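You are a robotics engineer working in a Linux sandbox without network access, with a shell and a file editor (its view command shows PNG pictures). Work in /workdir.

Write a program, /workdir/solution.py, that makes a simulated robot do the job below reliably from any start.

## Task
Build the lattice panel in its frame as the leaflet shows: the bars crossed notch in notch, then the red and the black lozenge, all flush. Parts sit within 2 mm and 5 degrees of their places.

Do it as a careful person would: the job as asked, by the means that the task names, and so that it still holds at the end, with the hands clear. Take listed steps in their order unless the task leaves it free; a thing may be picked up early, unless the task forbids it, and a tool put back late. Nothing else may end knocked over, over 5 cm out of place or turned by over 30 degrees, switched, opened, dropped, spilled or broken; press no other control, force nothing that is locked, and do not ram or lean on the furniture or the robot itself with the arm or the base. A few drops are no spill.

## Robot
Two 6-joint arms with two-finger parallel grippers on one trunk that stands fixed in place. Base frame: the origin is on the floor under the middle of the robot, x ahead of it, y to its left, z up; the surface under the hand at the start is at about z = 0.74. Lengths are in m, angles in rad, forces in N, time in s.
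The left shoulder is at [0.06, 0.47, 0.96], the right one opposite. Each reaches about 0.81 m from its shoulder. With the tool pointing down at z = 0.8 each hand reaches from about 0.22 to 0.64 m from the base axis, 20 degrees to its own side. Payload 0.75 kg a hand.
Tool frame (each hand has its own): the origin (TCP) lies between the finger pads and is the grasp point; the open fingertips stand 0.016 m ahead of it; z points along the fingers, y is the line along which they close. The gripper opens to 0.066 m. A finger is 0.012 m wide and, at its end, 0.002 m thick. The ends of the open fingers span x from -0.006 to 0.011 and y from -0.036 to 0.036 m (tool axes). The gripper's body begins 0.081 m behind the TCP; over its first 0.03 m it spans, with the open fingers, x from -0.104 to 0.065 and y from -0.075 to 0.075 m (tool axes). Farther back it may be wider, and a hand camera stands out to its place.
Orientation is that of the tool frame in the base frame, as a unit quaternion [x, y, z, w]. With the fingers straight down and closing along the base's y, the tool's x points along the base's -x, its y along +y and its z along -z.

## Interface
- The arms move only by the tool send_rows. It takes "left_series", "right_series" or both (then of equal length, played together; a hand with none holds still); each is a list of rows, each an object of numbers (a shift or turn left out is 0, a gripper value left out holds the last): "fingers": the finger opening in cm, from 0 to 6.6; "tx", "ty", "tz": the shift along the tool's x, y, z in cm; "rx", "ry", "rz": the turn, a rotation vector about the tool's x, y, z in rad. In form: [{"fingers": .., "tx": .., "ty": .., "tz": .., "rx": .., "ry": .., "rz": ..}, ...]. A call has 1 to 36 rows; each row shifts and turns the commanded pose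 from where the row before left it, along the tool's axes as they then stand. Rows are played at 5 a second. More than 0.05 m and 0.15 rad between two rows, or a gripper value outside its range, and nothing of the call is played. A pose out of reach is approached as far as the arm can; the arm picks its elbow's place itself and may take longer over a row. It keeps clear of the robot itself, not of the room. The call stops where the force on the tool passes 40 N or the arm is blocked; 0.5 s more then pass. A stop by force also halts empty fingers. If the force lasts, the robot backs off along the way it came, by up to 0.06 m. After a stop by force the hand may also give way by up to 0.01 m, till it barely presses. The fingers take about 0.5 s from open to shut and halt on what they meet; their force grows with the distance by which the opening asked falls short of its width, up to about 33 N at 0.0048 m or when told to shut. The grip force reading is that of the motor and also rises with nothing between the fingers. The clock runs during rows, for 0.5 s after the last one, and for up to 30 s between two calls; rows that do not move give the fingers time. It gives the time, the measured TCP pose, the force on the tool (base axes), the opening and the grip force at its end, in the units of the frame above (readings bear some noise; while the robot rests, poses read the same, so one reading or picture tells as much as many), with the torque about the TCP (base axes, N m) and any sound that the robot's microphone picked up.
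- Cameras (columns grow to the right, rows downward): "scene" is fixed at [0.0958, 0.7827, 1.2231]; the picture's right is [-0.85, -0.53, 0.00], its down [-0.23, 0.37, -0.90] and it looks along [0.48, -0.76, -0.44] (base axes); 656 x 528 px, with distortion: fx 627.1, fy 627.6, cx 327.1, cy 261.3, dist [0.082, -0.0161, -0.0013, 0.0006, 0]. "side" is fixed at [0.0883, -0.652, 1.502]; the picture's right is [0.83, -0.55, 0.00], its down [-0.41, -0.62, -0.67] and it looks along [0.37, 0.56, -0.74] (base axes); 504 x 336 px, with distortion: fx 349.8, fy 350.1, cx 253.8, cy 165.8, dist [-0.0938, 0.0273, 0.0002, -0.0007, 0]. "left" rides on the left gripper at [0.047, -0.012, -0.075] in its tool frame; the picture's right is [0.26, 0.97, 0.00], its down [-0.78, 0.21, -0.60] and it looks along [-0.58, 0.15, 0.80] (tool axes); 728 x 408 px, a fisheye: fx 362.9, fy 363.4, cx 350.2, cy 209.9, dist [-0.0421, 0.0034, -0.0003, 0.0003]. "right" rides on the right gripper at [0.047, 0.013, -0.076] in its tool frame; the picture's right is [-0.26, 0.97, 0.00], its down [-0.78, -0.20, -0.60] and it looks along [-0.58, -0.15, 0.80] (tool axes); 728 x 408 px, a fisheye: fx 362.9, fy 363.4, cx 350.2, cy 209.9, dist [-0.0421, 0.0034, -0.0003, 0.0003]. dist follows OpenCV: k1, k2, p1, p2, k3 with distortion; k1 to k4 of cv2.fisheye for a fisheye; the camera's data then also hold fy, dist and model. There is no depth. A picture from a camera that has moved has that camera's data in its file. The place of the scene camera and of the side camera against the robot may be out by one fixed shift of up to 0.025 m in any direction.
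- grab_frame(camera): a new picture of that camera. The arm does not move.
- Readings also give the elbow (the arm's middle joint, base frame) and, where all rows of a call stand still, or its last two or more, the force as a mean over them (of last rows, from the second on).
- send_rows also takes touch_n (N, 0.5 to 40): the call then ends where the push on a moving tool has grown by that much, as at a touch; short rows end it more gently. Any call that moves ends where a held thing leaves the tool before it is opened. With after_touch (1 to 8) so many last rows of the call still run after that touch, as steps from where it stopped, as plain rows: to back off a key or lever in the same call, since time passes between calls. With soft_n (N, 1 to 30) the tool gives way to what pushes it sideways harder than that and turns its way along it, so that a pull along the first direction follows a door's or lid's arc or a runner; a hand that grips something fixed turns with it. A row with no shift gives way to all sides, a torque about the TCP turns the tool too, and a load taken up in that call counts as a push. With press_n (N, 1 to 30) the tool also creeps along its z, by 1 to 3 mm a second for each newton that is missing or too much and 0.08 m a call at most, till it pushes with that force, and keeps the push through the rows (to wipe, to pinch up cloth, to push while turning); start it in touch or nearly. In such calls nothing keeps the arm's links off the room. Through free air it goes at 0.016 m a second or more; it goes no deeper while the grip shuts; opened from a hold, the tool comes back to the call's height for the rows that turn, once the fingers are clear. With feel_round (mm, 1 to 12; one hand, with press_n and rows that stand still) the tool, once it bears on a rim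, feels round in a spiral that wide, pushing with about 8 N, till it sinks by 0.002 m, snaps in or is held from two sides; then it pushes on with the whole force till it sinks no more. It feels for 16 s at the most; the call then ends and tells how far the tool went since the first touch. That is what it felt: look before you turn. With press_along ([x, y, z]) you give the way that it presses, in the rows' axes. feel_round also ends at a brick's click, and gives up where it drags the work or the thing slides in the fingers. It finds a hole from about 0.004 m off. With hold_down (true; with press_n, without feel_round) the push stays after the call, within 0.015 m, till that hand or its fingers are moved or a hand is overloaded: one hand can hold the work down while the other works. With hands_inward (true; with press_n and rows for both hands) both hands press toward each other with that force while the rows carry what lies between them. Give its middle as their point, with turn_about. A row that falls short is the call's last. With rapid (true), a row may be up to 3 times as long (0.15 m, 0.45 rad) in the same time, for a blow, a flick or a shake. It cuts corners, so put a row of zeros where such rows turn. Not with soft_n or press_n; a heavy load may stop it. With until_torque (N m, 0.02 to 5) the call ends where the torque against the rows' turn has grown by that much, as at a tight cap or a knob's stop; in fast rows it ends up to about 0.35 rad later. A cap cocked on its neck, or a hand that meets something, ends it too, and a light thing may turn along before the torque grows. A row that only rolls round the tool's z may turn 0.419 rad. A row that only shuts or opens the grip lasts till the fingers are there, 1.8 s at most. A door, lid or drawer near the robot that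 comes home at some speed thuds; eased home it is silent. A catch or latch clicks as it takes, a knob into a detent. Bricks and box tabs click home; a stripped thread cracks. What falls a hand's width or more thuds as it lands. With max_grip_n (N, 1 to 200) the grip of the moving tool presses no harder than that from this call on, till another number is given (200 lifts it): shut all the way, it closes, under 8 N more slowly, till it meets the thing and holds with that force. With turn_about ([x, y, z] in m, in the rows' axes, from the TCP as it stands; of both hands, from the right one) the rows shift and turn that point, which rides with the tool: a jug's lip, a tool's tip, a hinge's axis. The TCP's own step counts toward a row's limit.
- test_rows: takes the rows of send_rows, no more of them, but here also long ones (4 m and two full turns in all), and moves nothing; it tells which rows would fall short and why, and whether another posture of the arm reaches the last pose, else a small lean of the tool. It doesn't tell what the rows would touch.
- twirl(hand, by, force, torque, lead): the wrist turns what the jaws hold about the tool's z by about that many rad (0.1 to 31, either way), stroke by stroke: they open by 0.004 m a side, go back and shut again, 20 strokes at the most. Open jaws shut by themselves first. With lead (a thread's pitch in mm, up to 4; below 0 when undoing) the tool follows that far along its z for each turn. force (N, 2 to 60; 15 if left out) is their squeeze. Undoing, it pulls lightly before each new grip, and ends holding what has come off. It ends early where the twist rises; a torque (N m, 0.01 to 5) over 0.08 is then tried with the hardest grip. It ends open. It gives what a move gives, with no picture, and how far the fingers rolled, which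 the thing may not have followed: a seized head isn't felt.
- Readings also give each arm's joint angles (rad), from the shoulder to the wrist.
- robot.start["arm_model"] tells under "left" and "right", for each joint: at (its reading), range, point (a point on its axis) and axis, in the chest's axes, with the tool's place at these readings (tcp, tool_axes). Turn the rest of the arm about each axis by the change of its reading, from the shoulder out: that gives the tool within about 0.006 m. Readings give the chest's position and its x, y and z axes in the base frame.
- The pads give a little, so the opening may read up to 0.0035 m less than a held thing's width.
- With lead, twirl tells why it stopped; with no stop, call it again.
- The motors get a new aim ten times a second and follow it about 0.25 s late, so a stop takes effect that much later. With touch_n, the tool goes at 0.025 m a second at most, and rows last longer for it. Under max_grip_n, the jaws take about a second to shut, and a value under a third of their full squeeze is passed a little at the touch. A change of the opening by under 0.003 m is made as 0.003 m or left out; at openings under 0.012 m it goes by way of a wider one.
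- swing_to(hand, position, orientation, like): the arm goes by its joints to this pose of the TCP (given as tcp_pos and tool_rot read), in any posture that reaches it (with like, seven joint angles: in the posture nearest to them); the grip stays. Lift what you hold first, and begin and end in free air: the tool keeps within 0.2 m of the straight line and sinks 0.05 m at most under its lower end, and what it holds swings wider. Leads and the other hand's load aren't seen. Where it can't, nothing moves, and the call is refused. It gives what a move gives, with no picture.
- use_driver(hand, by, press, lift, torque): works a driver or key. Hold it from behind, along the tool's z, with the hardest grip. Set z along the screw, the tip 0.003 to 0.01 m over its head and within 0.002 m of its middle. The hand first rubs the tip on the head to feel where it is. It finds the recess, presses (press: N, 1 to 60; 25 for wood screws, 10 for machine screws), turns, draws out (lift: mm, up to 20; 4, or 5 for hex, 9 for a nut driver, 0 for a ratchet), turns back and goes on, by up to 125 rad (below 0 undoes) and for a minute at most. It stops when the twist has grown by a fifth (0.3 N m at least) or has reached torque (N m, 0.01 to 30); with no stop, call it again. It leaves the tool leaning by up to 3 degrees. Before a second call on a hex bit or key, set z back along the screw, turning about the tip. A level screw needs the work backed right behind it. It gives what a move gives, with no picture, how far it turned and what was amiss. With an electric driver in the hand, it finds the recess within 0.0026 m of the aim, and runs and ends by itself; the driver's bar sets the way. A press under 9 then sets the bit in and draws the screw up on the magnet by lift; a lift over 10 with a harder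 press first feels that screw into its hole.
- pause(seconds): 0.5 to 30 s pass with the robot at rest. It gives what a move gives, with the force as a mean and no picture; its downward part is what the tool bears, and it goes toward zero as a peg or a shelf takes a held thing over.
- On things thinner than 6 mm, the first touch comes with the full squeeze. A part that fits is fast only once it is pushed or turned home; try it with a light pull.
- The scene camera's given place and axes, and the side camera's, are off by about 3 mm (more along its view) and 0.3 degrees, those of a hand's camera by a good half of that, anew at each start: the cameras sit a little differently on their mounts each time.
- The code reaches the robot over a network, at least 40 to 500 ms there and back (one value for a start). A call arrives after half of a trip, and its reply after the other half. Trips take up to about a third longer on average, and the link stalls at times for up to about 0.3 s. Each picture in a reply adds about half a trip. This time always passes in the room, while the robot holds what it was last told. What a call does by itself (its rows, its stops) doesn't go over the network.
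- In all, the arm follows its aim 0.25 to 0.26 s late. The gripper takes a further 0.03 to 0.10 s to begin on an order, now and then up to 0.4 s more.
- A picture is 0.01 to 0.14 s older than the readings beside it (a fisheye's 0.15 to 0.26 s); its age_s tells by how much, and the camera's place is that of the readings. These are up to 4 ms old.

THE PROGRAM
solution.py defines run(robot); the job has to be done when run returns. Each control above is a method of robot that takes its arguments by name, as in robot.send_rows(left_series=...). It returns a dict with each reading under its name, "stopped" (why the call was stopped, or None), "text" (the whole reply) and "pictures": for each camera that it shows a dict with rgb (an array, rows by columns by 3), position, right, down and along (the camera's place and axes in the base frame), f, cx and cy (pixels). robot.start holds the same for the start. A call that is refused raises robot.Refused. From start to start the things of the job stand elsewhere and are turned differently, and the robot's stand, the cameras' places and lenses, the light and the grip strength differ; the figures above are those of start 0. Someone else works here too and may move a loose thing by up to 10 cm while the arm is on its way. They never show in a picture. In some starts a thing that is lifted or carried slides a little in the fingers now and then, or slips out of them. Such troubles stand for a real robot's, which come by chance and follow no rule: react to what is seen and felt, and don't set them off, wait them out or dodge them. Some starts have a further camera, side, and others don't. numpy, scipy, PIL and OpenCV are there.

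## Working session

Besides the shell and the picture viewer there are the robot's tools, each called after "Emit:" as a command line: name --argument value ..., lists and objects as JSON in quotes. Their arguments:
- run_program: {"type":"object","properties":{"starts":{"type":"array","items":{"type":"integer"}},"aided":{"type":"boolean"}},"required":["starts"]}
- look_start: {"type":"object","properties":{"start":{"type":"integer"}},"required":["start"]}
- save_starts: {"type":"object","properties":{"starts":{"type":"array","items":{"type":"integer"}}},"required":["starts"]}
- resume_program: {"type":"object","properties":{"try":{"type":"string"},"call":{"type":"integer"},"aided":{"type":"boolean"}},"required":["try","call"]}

Start 0 reads:
clock: 0.0
left_tcp_pos: [0.3466, 0.0616, 0.9993]
left_tool_rot: [0.004, 1.0, 0.007, -0.005]
left_wrist_force: [0.5, 0.3, -0.1]
left_torque: [0.02, 0.03, 0.01]
left_grip_width: 0.066
left_grip_force: 0.1
left_joint angles: [0.958, 0.527, 0.0, 1.012, 0.002, 1.62, 0.951]
left_elbow: [0.176, 0.3041, 1.189]
right_tcp_pos: [0.3632, -0.2909, 0.991]
right_tool_rot: [-0.001, 1.0, -0.004, -0.005]
right_wrist_force: [0.5, 0.4, -0.2]
right_torque: [0.01, -0.01, -0.02]
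right_grip_width: 0.066
right_grip_force: 0.0
right_joint angles: [0.534, 0.01, 0.0, 1.791, -0.002, 1.354, 0.532]
right_elbow: [0.114, -0.4381, 1.259]
chest position: [-0.0001, 0.0001, 0.96]
chest axes: [[1.0, -0.0004, 0.0], [0.0004, 1.0, 0.0], [0.0, 0.0, 1.0]]
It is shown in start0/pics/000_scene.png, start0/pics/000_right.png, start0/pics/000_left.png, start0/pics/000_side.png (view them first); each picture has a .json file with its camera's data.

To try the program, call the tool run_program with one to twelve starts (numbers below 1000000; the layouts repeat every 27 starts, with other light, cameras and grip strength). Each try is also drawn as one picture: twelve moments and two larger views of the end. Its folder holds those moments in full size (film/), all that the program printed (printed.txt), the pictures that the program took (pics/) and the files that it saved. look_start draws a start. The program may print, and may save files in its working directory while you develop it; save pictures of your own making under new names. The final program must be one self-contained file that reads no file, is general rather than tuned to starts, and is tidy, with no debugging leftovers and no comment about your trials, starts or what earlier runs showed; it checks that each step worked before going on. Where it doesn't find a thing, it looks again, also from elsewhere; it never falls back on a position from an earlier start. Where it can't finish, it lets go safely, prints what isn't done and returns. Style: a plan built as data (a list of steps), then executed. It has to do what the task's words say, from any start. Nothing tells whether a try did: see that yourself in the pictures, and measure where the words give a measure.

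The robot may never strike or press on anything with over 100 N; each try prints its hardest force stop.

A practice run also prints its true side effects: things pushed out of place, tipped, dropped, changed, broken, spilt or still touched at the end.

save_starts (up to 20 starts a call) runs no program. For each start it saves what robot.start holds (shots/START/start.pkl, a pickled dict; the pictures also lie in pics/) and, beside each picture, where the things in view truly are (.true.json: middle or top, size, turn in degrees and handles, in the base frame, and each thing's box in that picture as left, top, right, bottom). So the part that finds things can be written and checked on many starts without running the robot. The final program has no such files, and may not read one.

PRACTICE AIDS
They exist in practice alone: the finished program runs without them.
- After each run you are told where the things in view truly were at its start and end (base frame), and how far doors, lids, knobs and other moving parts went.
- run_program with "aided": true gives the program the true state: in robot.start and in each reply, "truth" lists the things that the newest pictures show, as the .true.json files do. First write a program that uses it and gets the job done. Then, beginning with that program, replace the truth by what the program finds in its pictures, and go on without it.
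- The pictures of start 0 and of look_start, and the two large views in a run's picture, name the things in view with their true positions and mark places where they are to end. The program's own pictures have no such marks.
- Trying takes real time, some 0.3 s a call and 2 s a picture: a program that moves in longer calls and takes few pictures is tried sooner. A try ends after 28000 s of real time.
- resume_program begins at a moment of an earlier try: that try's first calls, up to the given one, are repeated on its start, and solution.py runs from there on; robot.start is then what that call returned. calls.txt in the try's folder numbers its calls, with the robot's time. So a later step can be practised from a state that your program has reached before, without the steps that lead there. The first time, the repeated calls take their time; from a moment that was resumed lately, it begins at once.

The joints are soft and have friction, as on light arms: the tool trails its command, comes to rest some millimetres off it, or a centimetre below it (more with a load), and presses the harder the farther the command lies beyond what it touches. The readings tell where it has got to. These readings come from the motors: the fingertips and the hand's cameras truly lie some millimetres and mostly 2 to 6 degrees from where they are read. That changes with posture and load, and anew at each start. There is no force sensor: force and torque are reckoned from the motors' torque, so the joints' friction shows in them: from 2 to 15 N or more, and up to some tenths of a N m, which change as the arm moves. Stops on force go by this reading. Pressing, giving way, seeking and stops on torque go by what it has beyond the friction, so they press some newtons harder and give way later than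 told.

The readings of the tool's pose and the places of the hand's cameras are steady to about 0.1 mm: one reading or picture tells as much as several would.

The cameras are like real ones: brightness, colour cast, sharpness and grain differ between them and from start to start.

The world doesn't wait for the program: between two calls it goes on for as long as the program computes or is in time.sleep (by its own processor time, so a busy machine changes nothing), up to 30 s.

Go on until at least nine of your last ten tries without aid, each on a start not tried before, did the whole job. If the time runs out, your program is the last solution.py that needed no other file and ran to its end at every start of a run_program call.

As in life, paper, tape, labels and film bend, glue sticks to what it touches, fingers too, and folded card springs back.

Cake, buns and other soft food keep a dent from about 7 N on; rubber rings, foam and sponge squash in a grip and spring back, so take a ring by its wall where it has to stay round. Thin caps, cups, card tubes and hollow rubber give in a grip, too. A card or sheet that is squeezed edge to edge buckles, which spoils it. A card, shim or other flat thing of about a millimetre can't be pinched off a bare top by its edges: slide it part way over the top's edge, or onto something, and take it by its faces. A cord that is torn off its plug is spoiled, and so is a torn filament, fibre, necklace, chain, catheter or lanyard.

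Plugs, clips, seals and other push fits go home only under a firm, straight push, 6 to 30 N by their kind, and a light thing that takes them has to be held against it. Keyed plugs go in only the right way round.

```bash
cd /workdir; ls -laR . | head -60; nproc; free -g; python3 -c "import cv2, scipy, numpy; print(cv2.__version__, scipy.__version__, numpy.__version__)"; pip list 2>/dev/null
```

```text
.:
total 16
drwxr-xr-x  4 agent agent 4096 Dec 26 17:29 .
drwxr-xr-x 22 root  root  4096 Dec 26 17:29 ..
drwxr-xr-x  2 agent agent 4096 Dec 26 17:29 pics
drwxr-xr-x  3 agent agent 4096 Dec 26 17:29 start0

./pics:
total 8
drwxr-xr-x 2 agent agent 4096 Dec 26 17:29 .
drwxr-xr-x 4 agent agent 4096 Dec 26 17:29 ..

./start0:
total 12
drwxr-xr-x 3 agent agent 4096 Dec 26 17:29 .
drwxr-xr-x 4 agent agent 4096 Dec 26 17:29 ..
drwxr-xr-x 2 agent agent 4096 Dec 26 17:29 pics

./start0/pics:
total 1628
drwxr-xr-x 2 agent agent   4096 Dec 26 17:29 .
drwxr-xr-x 3 agent agent   4096 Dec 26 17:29 ..
-rw-r--r-- 1 agent agent    272 Jan  1  1970 000_left.json
-rw-r--r-- 1 agent agent 460153 Jan  1  1970 000_left.png
-rw-r--r-- 1 agent agent    275 Jan  1  1970 000_right.json
-rw-r--r-- 1 agent agent 411162 Jan  1  1970 000_right.png
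-rw-r--r-- 1 agent agent    277 Jan  1  1970 000_scene.json
-rw-r--r-- 1 agent agent 467006 Jan  1  1970 000_scene.png
-rw-r--r-- 1 agent agent    275 Jan  1  1970 000_side.json
-rw-r--r-- 1 agent agent 293370 Jan  1  1970 000_side.png
2
               total        used        free      shared  buff/cache   available
Mem:               3           0           3           0           0           3
Swap:              0           0           0
4.12.0 1.16.1 2.3.5
```

View /workdir/start0/pics/000_scene.png

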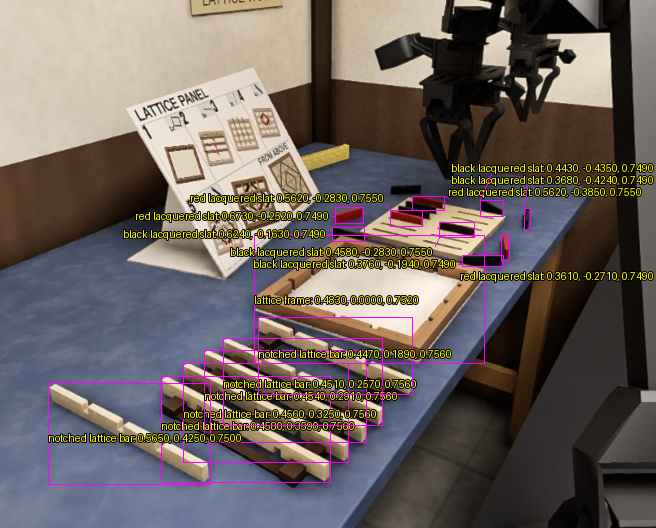

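View /workdir/start0/pics/000_right.png

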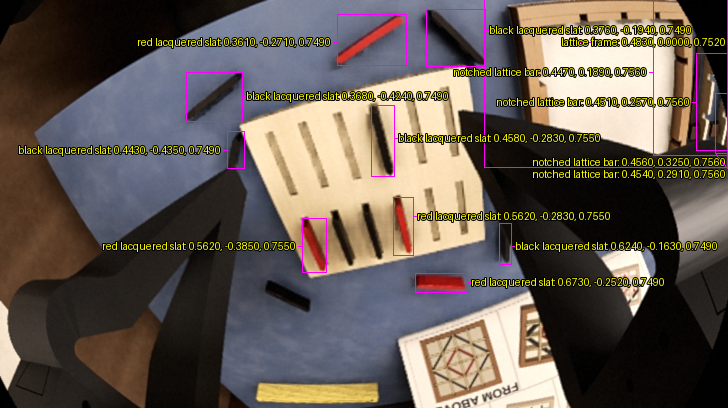

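View /workdir/start0/pics/000_left.png

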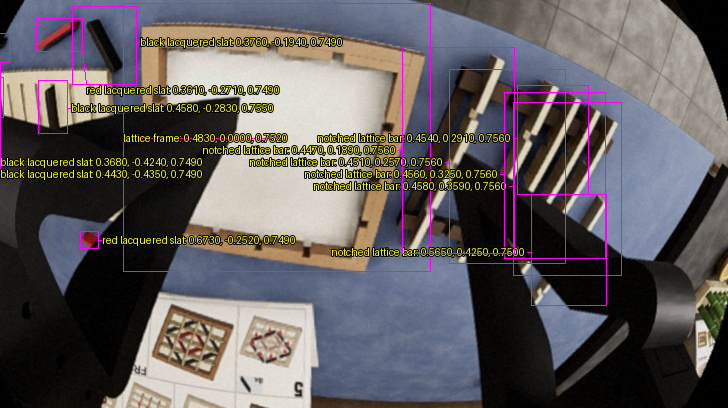

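View /workdir/start0/pics/000_side.png

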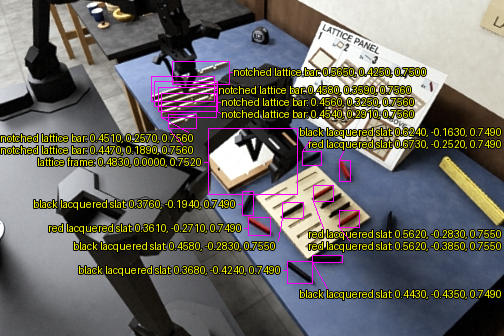

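Emit:
save_starts --starts '[0,1,2,3,4,5,6,7,8,9,10,11,12,13,14,15,16,17,18,19]'

```text
shots/0: start.pkl, pics/000_scene.true.json, pics/000_right.true.json, pics/000_left.true.json, pics/000_side.true.json
shots/1: start.pkl, pics/000_scene.true.json, pics/000_right.true.json, pics/000_left.true.json, pics/000_side.true.json
shots/2: start.pkl, pics/000_scene.true.json, pics/000_right.true.json, pics/000_left.true.json, pics/000_side.true.json
shots/3: start.pkl, pics/000_scene.true.json, pics/000_right.true.json, pics/000_left.true.json, pics/000_side.true.json
shots/4: start.pkl, pics/000_scene.true.json, pics/000_right.true.json, pics/000_left.true.json, pics/000_side.true.json
shots/5: start.pkl, pics/000_scene.true.json, pics/000_right.true.json, pics/000_left.true.json, pics/000_side.true.json
shots/6: start.pkl, 
shots/7: start.pkl, pics/000_scene.true.json, pics/000_right.true.json, pics/000_left.true.json, pics/000_side.true.json
shots/8: start.pkl, pics/000_scene.true.json, pics/000_right.true.json, pics/000_left.true.json, pics/000_side.true.json
shots/9: start.pkl, pics/000_scene.true.json, pics/000_right.true.json, pics/000_left.true.json, pics/000_side.true.json
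shots/10: start.pkl, pics/000_scene.true.json, pics/000_right.true.json, pics/000_left.true.json, pics/000_side.true.json
shots/11: start.pkl, 
shots/12: start.pkl, pics/000_scene.true.json, pics/000_right.true.json, pics/000_left.true.json, pics/000_side.true.json
shots/13: start.pkl, 
shots/14: start.pkl, pics/000_scene.true.json, pics/000_right.true.json, pics/000_left.true.json, pics/000_side.true.json
shots/15: start.pkl, 
shots/16: start.pkl, 
shots/17: start.pkl, pics/000_scene.true.json, pics/000_right.true.json, pics/000_left.true.json, pics/000_side.true.json
shots/18: start.pkl, 
shots/19: start.pkl, pics/000_scene.true.json, pics/000_right.true.json, pics/000_left.true.json, pics/000_side.true.json
```

```bash
cd /workdir; cat start0/pics/*.json; ls -R shots | head -40
```

```text
{"position": [0.3002, 0.0482, 1.0754], "right": [-0.2506, 0.9679, 0.0152], "down": [0.783, 0.1934, 0.5912], "along": [0.5693, 0.16, -0.8065], "f": 362.9, "cx": 350.2, "cy": 209.9, "fy": 363.4, "dist": [-0.0421, 0.0034, -0.0003, 0.0003], "model": "fisheye", "age_s": 0.204}{"position": [0.317, -0.279, 1.067], "right": [0.2528, 0.9675, -0.0103], "down": [0.7826, -0.1982, 0.5901], "along": [0.5689, -0.1573, -0.8073], "f": 362.9, "cx": 350.2, "cy": 209.9, "fy": 363.4, "dist": [-0.0421, 0.0034, -0.0003, 0.0003], "model": "fisheye", "age_s": 0.181}{"position": [0.0958, 0.7827, 1.2231], "right": [-0.8463, -0.5326, 0.0], "down": [-0.2326, 0.3696, -0.8996], "along": [0.4792, -0.7614, -0.4367], "f": 627.1, "cx": 327.1, "cy": 261.3, "fy": 627.6, "dist": [0.082, -0.0161, -0.0013, 0.0006, 0], "model": "radial", "age_s": 0.044}{"position": [0.0883, -0.652, 1.502], "right": [0.832, -0.5547, 0.0], "down": [-0.4104, -0.6156, -0.6728], "along": [0.3732, 0.5598, -0.7398], "f": 349.8, "cx": 253.8, "cy":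 165.8, "fy": 350.1, "dist": [-0.0938, 0.0273, 0.0002, -0.0007, 0], "model": "radial", "age_s": 0.022}shots:
0
1
10
11
12
13
14
15
16
17
18
19
2
3
4
5
6
7
8
9

shots/0:
pics
start.pkl

shots/0/pics:
000_left.json
000_left.png
000_left.true.json
000_right.json
000_right.png
000_right.true.json
000_scene.json
000_scene.png
000_scene.true.json
000_side.json
000_side.png
000_side.true.json
```

```bash
cd /workdir; cat shots/0/pics/000_scene.true.json; echo; ls shots/6/pics shots/11/pics; python3 -c "
import pickle
d=pickle.load(open('shots/0/start.pkl','rb'))
for k,v in d.items():
    if k=='pictures':
        for c,p in v.items(): print(c,{kk:(vv if kk!='rgb' else vv.shape) for kk,vv in p.items()})
    else: print(k,v)
"
```

```text
{"time_s": 0.0, "things": [{"name": "lattice frame", "centre": [0.483, 0.0, 0.752], "size": [0.264, 0.264, 0.024], "yaw": -88.0, "tilt": 0, "foot_top_z": [0.74, 0.764], "box": [254, 235, 484, 363]}, {"name": "notched lattice bar", "centre": [0.458, 0.359, 0.756], "size": [0.239, 0.008, 0.02], "yaw": -4.0, "tilt": 180, "foot_top_z": [0.746, 0.766], "box": [161, 376, 330, 482]}, {"name": "notched lattice bar", "centre": [0.456, 0.325, 0.756], "size": [0.239, 0.008, 0.02], "yaw": -4.0, "tilt": 180, "foot_top_z": [0.746, 0.766], "box": [183, 363, 348, 462]}, {"name": "notched lattice bar", "centre": [0.454, 0.291, 0.756], "size": [0.239, 0.008, 0.02], "yaw": -4.0, "tilt": 180, "foot_top_z": [0.746, 0.766], "box": [204, 350, 366, 442]}, {"name": "notched lattice bar", "centre": [0.451, 0.257, 0.756], "size": [0.239, 0.008, 0.02], "yaw": -4.0, "tilt": 0, "foot_top_z": [0.746, 0.766], "box": [223, 338, 382, 425]}, {"name": "notched lattice bar", "centre": [0.565, 0.425, 0.75], "size": [0.239, 0.008, 0.02], "yaw": 179.0, "tilt": 0, "foot_top_z": [0.74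, 0.76], "box": [48, 383, 210, 484]}, {"name": "notched lattice bar", "centre": [0.447, 0.189, 0.756], "size": [0.239, 0.008, 0.02], "yaw": -4.0, "tilt": 0, "foot_top_z": [0.746, 0.766], "box": [258, 317, 412, 394]}, {"name": "red lacquered slat", "centre": [0.361, -0.271, 0.749], "size": [0.069, 0.007, 0.019], "yaw": -69.0, "tilt": 0, "foot_top_z": [0.74, 0.759], "box": [501, 234, 509, 260]}, {"name": "red lacquered slat", "centre": [0.673, -0.252, 0.749], "size": [0.069, 0.007, 0.019], "yaw": -112.0, "tilt": 0, "foot_top_z": [0.74, 0.759], "box": [335, 207, 363, 223]}, {"name": "red lacquered slat", "centre": [0.562, -0.283, 0.755], "size": [0.069, 0.007, 0.019], "yaw": 0.0, "tilt": 0, "foot_top_z": [0.746, 0.765], "box": [390, 210, 422, 226]}, {"name": "red lacquered slat", "centre": [0.562, -0.385, 0.755], "size": [0.069, 0.007, 0.019], "yaw": 0.0, "tilt": 0, "foot_top_z": [0.746, 0.765], "box": [412, 196, 444, 210]}, {"name": "black lacquered slat", "centre": [0.368, -0.424, 0.749], "size": [0.069, 0.007, 0.019], "yaw": -74.0, "tilt": 0, "foot_top_z": [0.74, 0.759], "box": [524, 208, 530, 230]}, {"name": "black lacquered slat", "centre": [0.458, -0.283, 0.755], "size": [0.069, 0.007, 0.019], "yaw": 0.0, "tilt": 0, "foot_top_z": [0.746, 0.765], "box": [439, 222, 474, 237]}, {"name": "black lacquered slat", "centre": [0.376, -0.194, 0.749], "size": [0.069, 0.007, 0.019], "yaw": 34.0, "tilt": 0, "foot_top_z": [0.74, 0.759], "box": [462, 255, 503, 266]}, {"name": "black lacquered slat", "centre": [0.443, -0.435, 0.749], "size": [0.069, 0.007, 0.019], "yaw": 145.0, "tilt": 0, "foot_top_z": [0.74, 0.759], "box": [480, 200, 503, 216]}, {"name": "black lacquered slat", "centre": [0.624, -0.163, 0.749], "size": [0.069, 0.007, 0.019], "yaw": 180.0, "tilt": 0, "foot_top_z": [0.74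, 0.759], "box": [332, 227, 364, 241]}]}
shots/11/pics:
000_left.json
000_left.png
000_right.json
000_right.png
000_scene.json
000_scene.png
000_side.json
000_side.png

shots/6/pics:
000_left.json
000_left.png
000_right.json
000_right.png
000_scene.json
000_scene.png
000_side.json
000_side.png
stopped None
text clock: 0.0
left_tcp_pos: [0.3466, 0.0616, 0.9993]
left_tool_rot: [0.004, 1.0, 0.007, -0.005]
left_wrist_force: [0.5, 0.3, -0.1]
left_torque: [0.02, 0.03, 0.01]
left_grip_width: 0.066
left_grip_force: 0.1
left_joint angles: [0.958, 0.527, 0.0, 1.012, 0.002, 1.62, 0.951]
left_elbow: [0.176, 0.3041, 1.189]
right_tcp_pos: [0.3632, -0.2909, 0.991]
right_tool_rot: [-0.001, 1.0, -0.004, -0.005]
right_wrist_force: [0.5, 0.4, -0.2]
right_torque: [0.01, -0.01, -0.02]
right_grip_width: 0.066
right_grip_force: 0.0
right_joint angles: [0.534, 0.01, 0.0, 1.791, -0.002, 1.354, 0.532]
right_elbow: [0.114, -0.4381, 1.259]
chest position: [-0.0001, 0.0001, 0.96]
chest axes: [[1.0, -0.0004, 0.0], [0.0004, 1.0, 0.0], [0.0, 0.0, 1.0]]
clock 0.0
left_tcp_pos [0.3466, 0.0616, 0.9993]
left_tool_rot [0.004, 1.0, 0.007, -0.005]
left_wrist_force [0.5, 0.3, -0.1]
left_torque [0.02, 0.03, 0.01]
left_grip_width 0.066
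left_grip_force 0.1
left_joint angles [0.958, 0.527, 0.0, 1.012, 0.002, 1.62, 0.951]
left_elbow [0.176, 0.3041, 1.189]
right_tcp_pos [0.3632, -0.2909, 0.991]
right_tool_rot [-0.001, 1.0, -0.004, -0.005]
right_wrist_force [0.5, 0.4, -0.2]
right_torque [0.01, -0.01, -0.02]
right_grip_width 0.066
right_grip_force 0.0
right_joint angles [0.534, 0.01, 0.0, 1.791, -0.002, 1.354, 0.532]
right_elbow [0.114, -0.4381, 1.259]
chest position [-0.0001, 0.0001, 0.96]
chest axes [[1.0, -0.0004, 0.0], [0.0004, 1.0, 0.0], [0.0, 0.0, 1.0]]
scene {'position': array([0.0958, 0.7827, 1.2231]), 'right': array([-0.8463, -0.5326,  0.    ]), 'down': array([-0.2326,  0.3696, -0.8996]), 'along': array([ 0.4792, -0.7614, -0.4367]), 'f': 627.1, 'cx': 327.1, 'cy': 261.3, 'fy': 627.6, 'dist': array([ 0.082 , -0.0161, -0.0013,  0.0006,  0.    ]), 'model': 'radial', 'age_s': 0.044, 'rgb': (528, 656, 3)}
right {'position': array([ 0.317, -0.279,  1.067]), 'right': array([ 0.2528,  0.9675, -0.0103]), 'down': array([ 0.7826, -0.1982,  0.5901]), 'along': array([ 0.5689, -0.1573, -0.8073]), 'f': 362.9, 'cx': 350.2, 'cy': 209.9, 'fy': 363.4, 'dist': array([-0.0421,  0.0034, -0.0003,  0.0003]), 'model': 'fisheye', 'age_s': 0.181, 'rgb': (408, 728, 3)}
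left {'position': array([0.3002, 0.0482, 1.0754]), 'right': array([-0.2506,  0.9679,  0.0152]), 'down': array([0.783 , 0.1934, 0.5912]), 'along': array([ 0.5693,  0.16  , -0.8065]), 'f': 362.9, 'cx': 350.2, 'cy': 209.9, 'fy': 363.4, 'dist': array([-0.0421,  0.0034, -0.0003,  0.0003]), 'model': 'fisheye', 'age_s': 0.204, 'rgb': (408, 728, 3)}
side {'position': array([ 0.0883, -0.652 ,  1.502 ]), 'right': array([ 0.832 , -0.5547,  0.    ]), 'down': array([-0.4104, -0.6156, -0.6728]), 'along': array([ 0.3732,  0.5598, -0.7398]), 'f': 349.8, 'cx': 253.8, 'cy': 165.8, 'fy': 350.1, 'dist': array([-0.0938,  0.0273,  0.0002, -0.0007,  0.    ]), 'model': 'radial', 'age_s': 0.022, 'rgb': (336, 504, 3)}
arm_model {'left': {'at': [0.95853, 0.52674, 0.0, 1.01264, 0.0014, 1.61967, 0.95155], 'range': [[-3.05433, 3.05433], [-1.81514, 1.22173], [0.0, 0.0], [0.03491, 3.10669], [-3.05433, 3.05433], [-1.8326, 2.19911], [-3.05433, 3.05433]], 'point': [[0.06, 0.47, -0.048], [0.06, 0.47, 0.0], [0.06, 0.47, 0.0], [0.1763, 0.3045, 0.2294], [0.2912, 0.1409, 0.2357], [0.3486, 0.0591, 0.2389], [0.3475, 0.0605, 0.1341]], 'axis': [[0.0, 0.0, -1.0], [0.8183, 0.5748, 0.0], [0.0, 0.0, 0.0], [0.8183, 0.5748, 0.0], [-0.5745, 0.8179, -0.0315], [0.8183, 0.5748, -0.0013], [0.011, -0.0134, 0.9999]], 'slides': [False, False, False, False, False, False, False], 'tcp': [0.3465, 0.0618, 0.0392], 'tool_axes': [[-0.9999, 0.0061, 0.0103], [0.0062, 0.9999, 0.0133], [-0.0102, 0.0134, -0.9999]]}, 'right': {'at': [0.53477, 0.01065, 0.0, 1.79088, -0.00105, 1.35368, 0.53163], 'range': [[-3.05433, 3.05433], [-1.81514, 1.22173], [0.0, 0.0], [0.03491, 3.10669], [-3.05433, 3.05433], [-1.8326, 2.19911], [-3.05433, 3.05433]], 'point': [[0.06, -0.47, -0.048], [0.06, -0.47, 0.0], [0.06, -0.47, 0.0], [0.114, -0.438, 0.2993], [0.2815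, -0.3388, 0.2536], [0.3653, -0.2892, 0.2308], [0.3641, -0.29, 0.126]], 'axis': [[0.0, 0.0, 1.0], [-0.5097, 0.8604, 0.0], [0.0, 0.0, 0.0], [-0.5097, 0.8604, 0.0], [0.8376, 0.4962, -0.2286], [-0.5099, 0.8602, -0.001], [-0.0111, -0.0077, -0.9999]], 'slides': [False, False, False, False, False, False, False], 'tcp': [0.3631, -0.2907, 0.031], 'tool_axes': [[-0.9999, -0.0026, 0.0103], [-0.0027, 1.0, -0.0077], [-0.0103, -0.0077, -0.9999]]}}
```

View /workdir/shots/0/pics/000_scene.png

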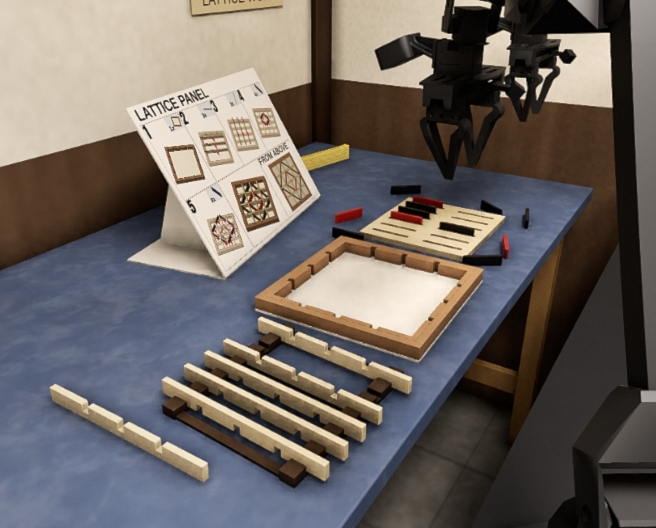

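```bash
cd /workdir; mkdir -p v; python3 -c "
import cv2
im=cv2.imread('shots/0/pics/000_scene.png')
a=cv2.resize(im[60:290,110:340],None,fx=4.5,fy=4.5,interpolation=cv2.INTER_CUBIC)
cv2.imwrite('v/a.png',a)
import numpy as np
ims=[cv2.resize(cv2.imread(f'shots/{i}/pics/000_scene.png'),(656,528)) for i in range(1,10)]
cv2.imwrite('v/b.png',np.vstack([np.hstack(ims[i*3:i*3+3]) for i in range(3)]))
"
for i in $(seq 0 19); do echo $i $(ls shots/$i/pics | grep png); done
```

```text
0 000_left.png 000_right.png 000_scene.png 000_side.png
1 000_left.png 000_right.png 000_scene.png 000_side.png
2 000_left.png 000_right.png 000_scene.png 000_side.png
3 000_left.png 000_right.png 000_scene.png 000_side.png
4 000_left.png 000_right.png 000_scene.png 000_side.png
5 000_left.png 000_right.png 000_scene.png 000_side.png
6 000_left.png 000_right.png 000_scene.png 000_side.png
7 000_left.png 000_right.png 000_scene.png 000_side.png
8 000_left.png 000_right.png 000_scene.png 000_side.png
9 000_left.png 000_right.png 000_scene.png 000_side.png
10 000_left.png 000_right.png 000_scene.png 000_side.png
11 000_left.png 000_right.png 000_scene.png 000_side.png
12 000_left.png 000_right.png 000_scene.png 000_side.png
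13 000_left.png 000_right.png 000_scene.png 000_side.png
14 000_left.png 000_right.png 000_scene.png 000_side.png
15 000_left.png 000_right.png 000_scene.png 000_side.png
16 000_left.png 000_right.png 000_scene.png 000_side.png
17 000_left.png 000_right.png 000_scene.png 000_side.png
18 000_left.png 000_right.png 000_scene.png 000_side.png
19 000_left.png 000_right.png 000_scene.png 000_side.png
```

View /workdir/v/a.png

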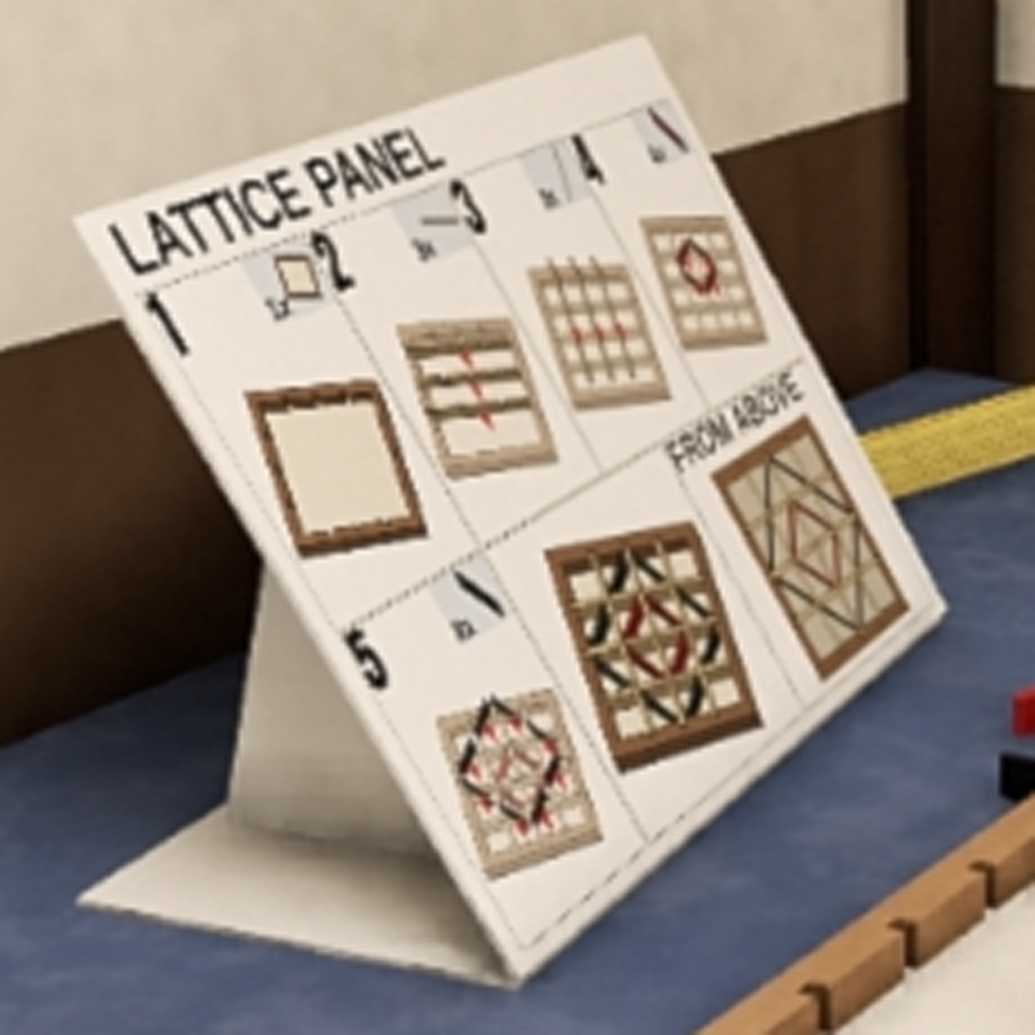

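View /workdir/v/b.png

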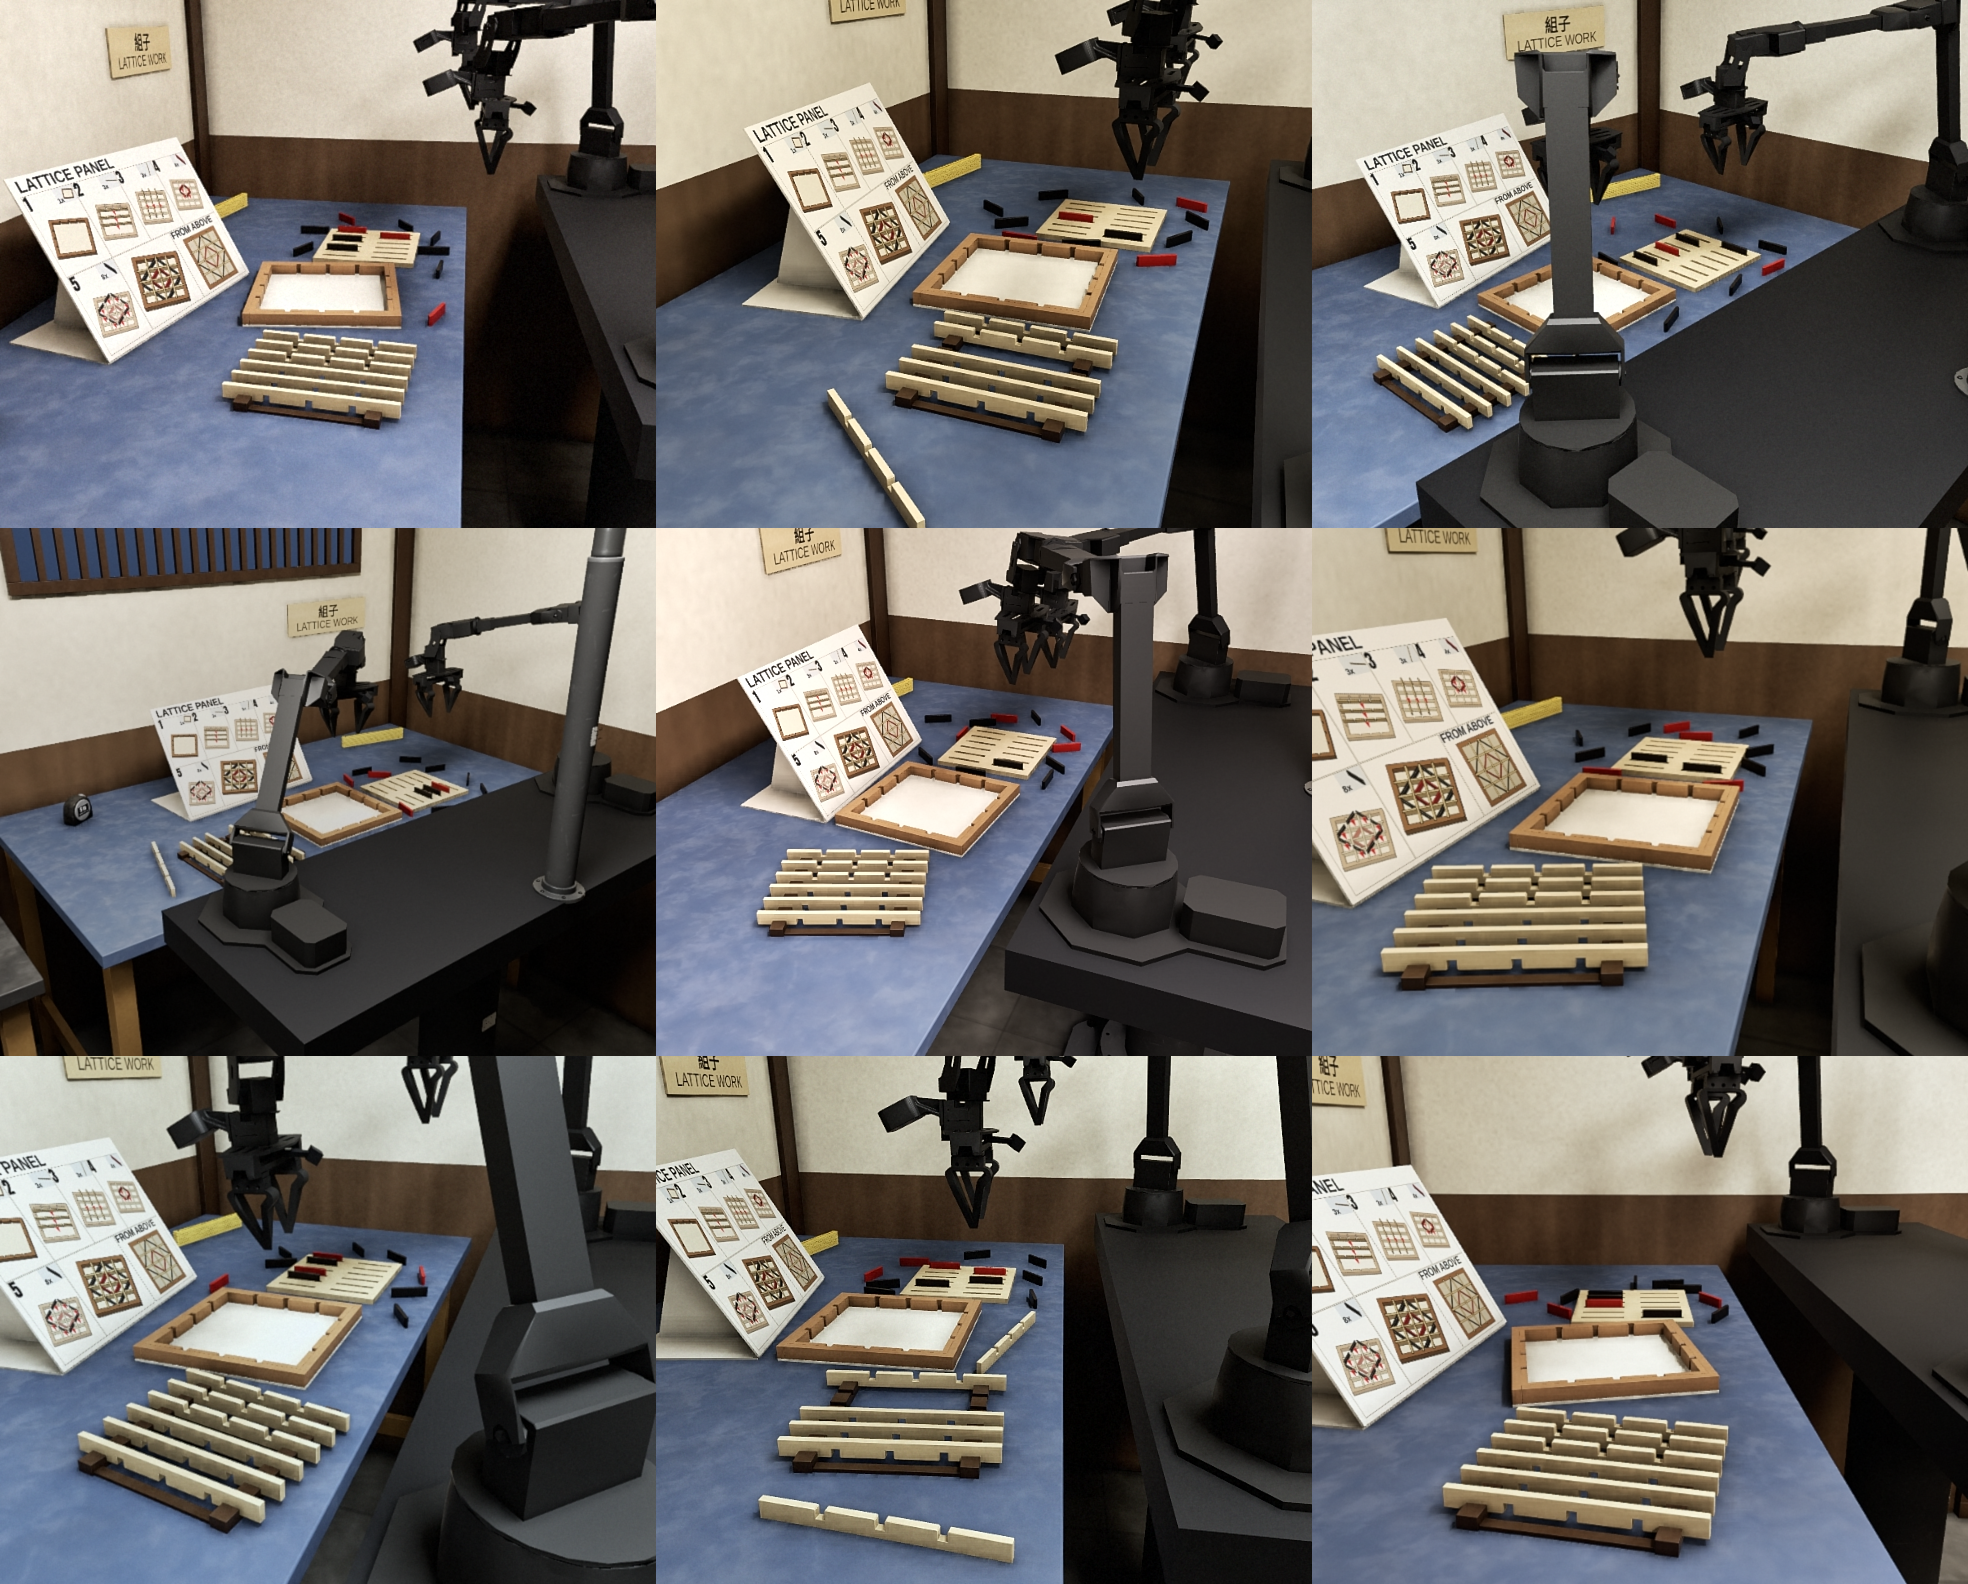

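```bash
cd /workdir; cat > tt.py <<'E'
import json,glob,sys
def truth(s):
    T={}
    for f in glob.glob(f'shots/{s}/pics/*.true.json'):
        for t in json.load(open(f))['things']:
            T[(t['name'],tuple(t['centre']))]=t
    return list(T.values())
if __name__=='__main__':
  for s in range(27):
    T=truth(s)
    if not T: continue
    print('start',s,len(T))
    for nm in sorted(set(t['name'] for t in T)):
        print('  ',nm[:10],set(tuple(t['size']) for t in T if t['name']==nm),' '.join('(%d,%d,%d|%d,%d)'%(*[c*1000 for c in t['centre']],t['yaw'],t['tilt']) for t in T if t['name']==nm))
E
python3 tt.py
```

```text
start 0 16
   black lacq {(0.069, 0.007, 0.019)} (368,-424,749|-74,0) (458,-283,755|0,0) (376,-194,749|34,0) (443,-435,749|145,0) (624,-163,749|180,0)
   lattice fr {(0.264, 0.264, 0.024)} (483,0,752|-88,0)
   notched la {(0.239, 0.008, 0.02)} (458,359,756|-4,180) (456,325,756|-4,180) (454,291,756|-4,180) (451,257,756|-4,0) (565,425,750|179,0) (447,189,756|-4,0)
   red lacque {(0.069, 0.007, 0.019)} (361,-271,749|-69,0) (673,-252,749|-112,0) (562,-283,755|0,0) (562,-385,755|0,0)
start 1 16
   black lacq {(0.069, 0.007, 0.019)} (697,-146,749|63,0) (493,-362,749|124,0) (418,-185,749|7,0) (418,-276,749|-103,0) (401,-67,749|85,0)
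   lattice fr {(0.264, 0.264, 0.024)} (601,100,752|-82,0)
   notched la {(0.239, 0.008, 0.02)} (547,488,756|-3,180) (546,454,756|-3,180) (544,420,756|-3,180) (542,386,756|-3,0) (541,352,756|-3,0) (539,318,756|-3,0)
   red lacque {(0.069, 0.007, 0.019)} (396,161,749|-109,0) (508,-251,755|0,0) (644,-403,749|-46,0) (612,-285,755|0,0)
start 2 16
   black lacq {(0.069, 0.007, 0.019)} (408,-265,755|0,0) (294,-417,749|132,0) (425,-534,749|117,0) (689,-351,749|144,0) (626,-281,749|-144,0)
   lattice fr {(0.264, 0.264, 0.024)} (526,-38,752|-87,0)
   notched la {(0.239, 0.008, 0.02)} (460,315,756|0,180) (460,281,756|0,180) (460,247,756|0,180) (534,437,750|-39,0) (460,179,756|0,0) (460,145,756|0,0)
   red lacque {(0.069, 0.007, 0.019)} (313,-513,749|-23,0) (585,-203,749|-3,0) (512,-333,755|0,0) (337,-185,749|-154,0)
start 3 16
   black lacq {(0.069, 0.007, 0.019)} (523,-384,749|-45,0) (308,-157,749|-71,0) (573,-64,749|172,0) (408,-285,755|0,0) (512,-115,755|0,0)
   lattice fr {(0.264, 0.264, 0.024)} (491,94,752|-89,0)
   notched la {(0.239, 0.008, 0.02)} (434,455,756|2,180) (435,421,756|2,180) (436,387,756|2,180) (437,353,756|2,0) (438,319,756|2,0) (439,285,756|2,0)
   red lacque {(0.069, 0.007, 0.019)} (300,-276,749|84,0) (637,-317,749|178,0) (512,-183,755|0,0) (707,-211,749|-48,0)
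start 4 16
   black lacq {(0.069, 0.007, 0.019)} (414,-474,749|-51,0) (408,-283,755|0,0) (408,-317,755|0,0) (642,-464,749|43,0) (657,-277,749|79,0)
   lattice fr {(0.264, 0.264, 0.024)} (475,-10,752|-90,0)
   notched la {(0.239, 0.008, 0.02)} (414,379,756|4,180) (416,345,756|4,180) (418,311,756|4,180) (470,465,750|-16,0) (423,244,756|4,0) (425,210,756|4,0)
   red lacque {(0.069, 0.007, 0.019)} (369,-179,749|-13,0) (408,-351,755|0,0) (624,-196,749|162,0) (602,-298,749|-136,0)
start 5 16
   black lacq {(0.069, 0.007, 0.019)} (408,-65,755|0,0) (600,-53,749|140,0) (311,-41,749|-90,0) (441,-373,749|125,0) (474,-12,749|-178,0)
   lattice fr {(0.264, 0.264, 0.024)} (489,153,752|-94,0)
   notched la {(0.239, 0.008, 0.02)} (460,534,756|21,180) (473,502,756|21,180) (485,471,756|21,180) (497,439,756|21,0) (509,407,756|21,0) (521,375,756|21,0)
   red lacque {(0.069, 0.007, 0.019)} (573,-200,749|91,0) (319,-217,749|31,0) (338,-301,749|133,0) (515,-339,749|-169,0)
start 7 16
   black lacq {(0.069, 0.007, 0.019)} (473,-485,749|127,0) (291,-136,749|-60,0) (303,-251,749|25,0) (377,-455,749|140,0) (617,-400,749|-44,0)
   lattice fr {(0.264, 0.264, 0.024)} (487,7,752|-90,0)
   notched la {(0.239, 0.008, 0.02)} (415,366,756|-10,180) (409,332,756|-10,180) (404,299,756|-10,180) (398,265,756|-10,0) (392,232,756|-10,0) (387,198,756|-10,0)
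   red lacque {(0.069, 0.007, 0.019)} (301,-354,749|106,0) (656,-175,749|-89,0) (512,-283,755|0,0) (512,-385,755|0,0)
start 8 16
   black lacq {(0.069, 0.007, 0.019)} (316,-291,749|-51,0) (408,-233,755|0,0) (457,-474,749|-151,0) (311,-430,749|128,0) (614,-202,749|-153,0)
   lattice fr {(0.264, 0.264, 0.024)} (534,41,752|-92,0)
   notched la {(0.239, 0.008, 0.02)} (434,410,756|4,180) (437,376,756|4,180) (439,342,756|4,180) (411,525,750|172,0) (336,67,750|74,0) (445,240,756|4,0)
   red lacque {(0.069, 0.007, 0.019)} (655,-272,749|-106,0) (408,-301,755|0,0) (592,-386,749|-173,0) (512,-335,755|0,0)
start 9 16
   black lacq {(0.069, 0.007, 0.019)} (408,-65,755|0,0) (385,-318,749|10,0) (582,-213,749|-114,0) (454,-329,749|-91,0) (352,-274,749|178,0)
   lattice fr {(0.264, 0.264, 0.024)} (500,140,752|-80,0)
   notched la {(0.239, 0.008, 0.02)} (512,543,756|-13,180) (504,510,756|-13,180) (497,477,756|-13,180) (489,444,756|-13,0) (482,411,756|-13,0) (474,378,756|-13,0)
   red lacque {(0.069, 0.007, 0.019)} (592,-110,749|-45,0) (311,-186,749|-58,0) (512,-133,755|0,0) (675,-209,749|32,0)
start 10 16
   black lacq {(0.069, 0.007, 0.019)} (408,-115,755|0,0) (408,-183,755|0,0) (352,-63,749|-9,0) (379,-354,749|165,0) (579,-90,749|157,0)
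   lattice fr {(0.264, 0.264, 0.024)} (465,107,752|95,0)
   notched la {(0.239, 0.008, 0.02)} (465,506,756|18,180) (476,474,756|18,180) (486,441,756|18,180) (497,409,756|18,0) (508,377,756|18,0) (518,344,756|18,0)
   red lacque {(0.069, 0.007, 0.019)} (468,-64,749|169,0) (306,-199,749|55,0) (512,-183,755|0,0) (669,-204,749|-143,0)
start 12 16
   black lacq {(0.069, 0.007, 0.019)} (424,-426,749|-125,0) (738,-313,749|-31,0) (595,-263,749|-94,0) (408,-335,755|0,0) (300,-59,749|-104,0)
   lattice fr {(0.264, 0.264, 0.024)} (517,66,752|-90,0)
   notched la {(0.239, 0.008, 0.02)} (488,417,756|-4,180) (485,383,756|-4,180) (483,350,756|-4,180) (480,316,756|-4,0) (478,282,756|-4,0) (543,513,750|175,0)
   red lacque {(0.069, 0.007, 0.019)} (626,-118,749|178,0) (366,-365,749|-6,0) (496,-474,749|-58,0) (512,-335,755|0,0)
start 14 16
   black lacq {(0.069, 0.007, 0.019)} (520,-482,749|-109,0) (292,-373,749|-53,0) (592,-198,743|-113,90) (422,-470,749|-44,0) (660,-277,749|46,0)
   lattice fr {(0.264, 0.264, 0.024)} (498,-7,752|-94,0)
   notched la {(0.239, 0.008, 0.02)} (491,379,756|9,180) (496,346,756|9,180) (502,312,756|9,180) (507,278,756|9,0) (512,245,756|9,0) (518,211,756|9,0)
   red lacque {(0.069, 0.007, 0.019)} (408,-249,755|0,0) (417,-171,749|-179,0) (674,-191,749|-159,0) (355,-467,749|-55,0)
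start 17 16
   black lacq {(0.069, 0.007, 0.019)} (288,64,749|-106,0) (314,-216,749|143,0) (408,-267,755|0,0) (623,-340,749|-120,0) (426,-118,749|-10,0)
   lattice fr {(0.264, 0.264, 0.024)} (518,60,752|-93,0)
   notched la {(0.239, 0.008, 0.02)} (460,415,756|0,180) (460,381,756|0,180) (460,347,756|0,180) (460,313,756|0,0) (460,279,756|0,0) (466,489,750|-176,0)
   red lacque {(0.069, 0.007, 0.019)} (467,-426,749|-38,0) (408,-301,755|0,0) (604,-139,749|-54,0) (608,-250,749|109,0)
start 19 16
   black lacq {(0.069, 0.007, 0.019)} (486,-120,743|179,90) (355,-288,749|-151,0) (741,-348,749|146,0) (360,-376,749|-111,0) (562,-165,755|0,0)
   lattice fr {(0.264, 0.264, 0.024)} (497,47,752|5,0)
   notched la {(0.239, 0.008, 0.02)} (495,421,756|1,180) (495,387,756|1,180) (496,353,756|1,180) (532,522,750|-154,0) (497,285,756|1,0) (498,251,756|1,0)
   red lacque {(0.069, 0.007, 0.019)} (341,-218,749|58,0) (697,-189,749|13,0) (562,-233,755|0,0) (472,-441,749|122,0)
```

Emit:
save_starts --starts '[20,21,22,23,24,25,26]'

```text
shots/20: start.pkl, pics/000_scene.true.json, pics/000_right.true.json, pics/000_left.true.json, pics/000_side.true.json
shots/21: start.pkl, pics/000_scene.true.json, pics/000_right.true.json, pics/000_left.true.json, pics/000_side.true.json
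shots/22: start.pkl, pics/000_scene.true.json, pics/000_right.true.json, pics/000_left.true.json, pics/000_side.true.json
shots/23: start.pkl, pics/000_scene.true.json, pics/000_right.true.json, pics/000_left.true.json, pics/000_side.true.json
shots/24: start.pkl, pics/000_scene.true.json, pics/000_right.true.json, pics/000_left.true.json, pics/000_side.true.json
shots/25: start.pkl, pics/000_scene.true.json, pics/000_right.true.json, pics/000_left.true.json, pics/000_side.true.json
shots/26: start.pkl, pics/000_scene.true.json, pics/000_right.true.json, pics/000_left.true.json, pics/000_side.true.json
```

```bash
cd /workdir; python3 -c "
import cv2
import numpy as np
ims=[cv2.imread(f'shots/{i}/pics/000_{c}.png') for i in (0,1,2) for c in ('right','left')]
print([i.shape for i in ims])
ims=[cv2.resize(i,(946,530),interpolation=cv2.INTER_CUBIC) for i in ims]
cv2.imwrite('v/b.png',np.vstack([np.hstack(ims[i*2:i*2+2]) for i in range(3)]))
"
```

```text
[(408, 728, 3), (408, 728, 3), (408, 728, 3), (408, 728, 3), (408, 728, 3), (408, 728, 3)]
```

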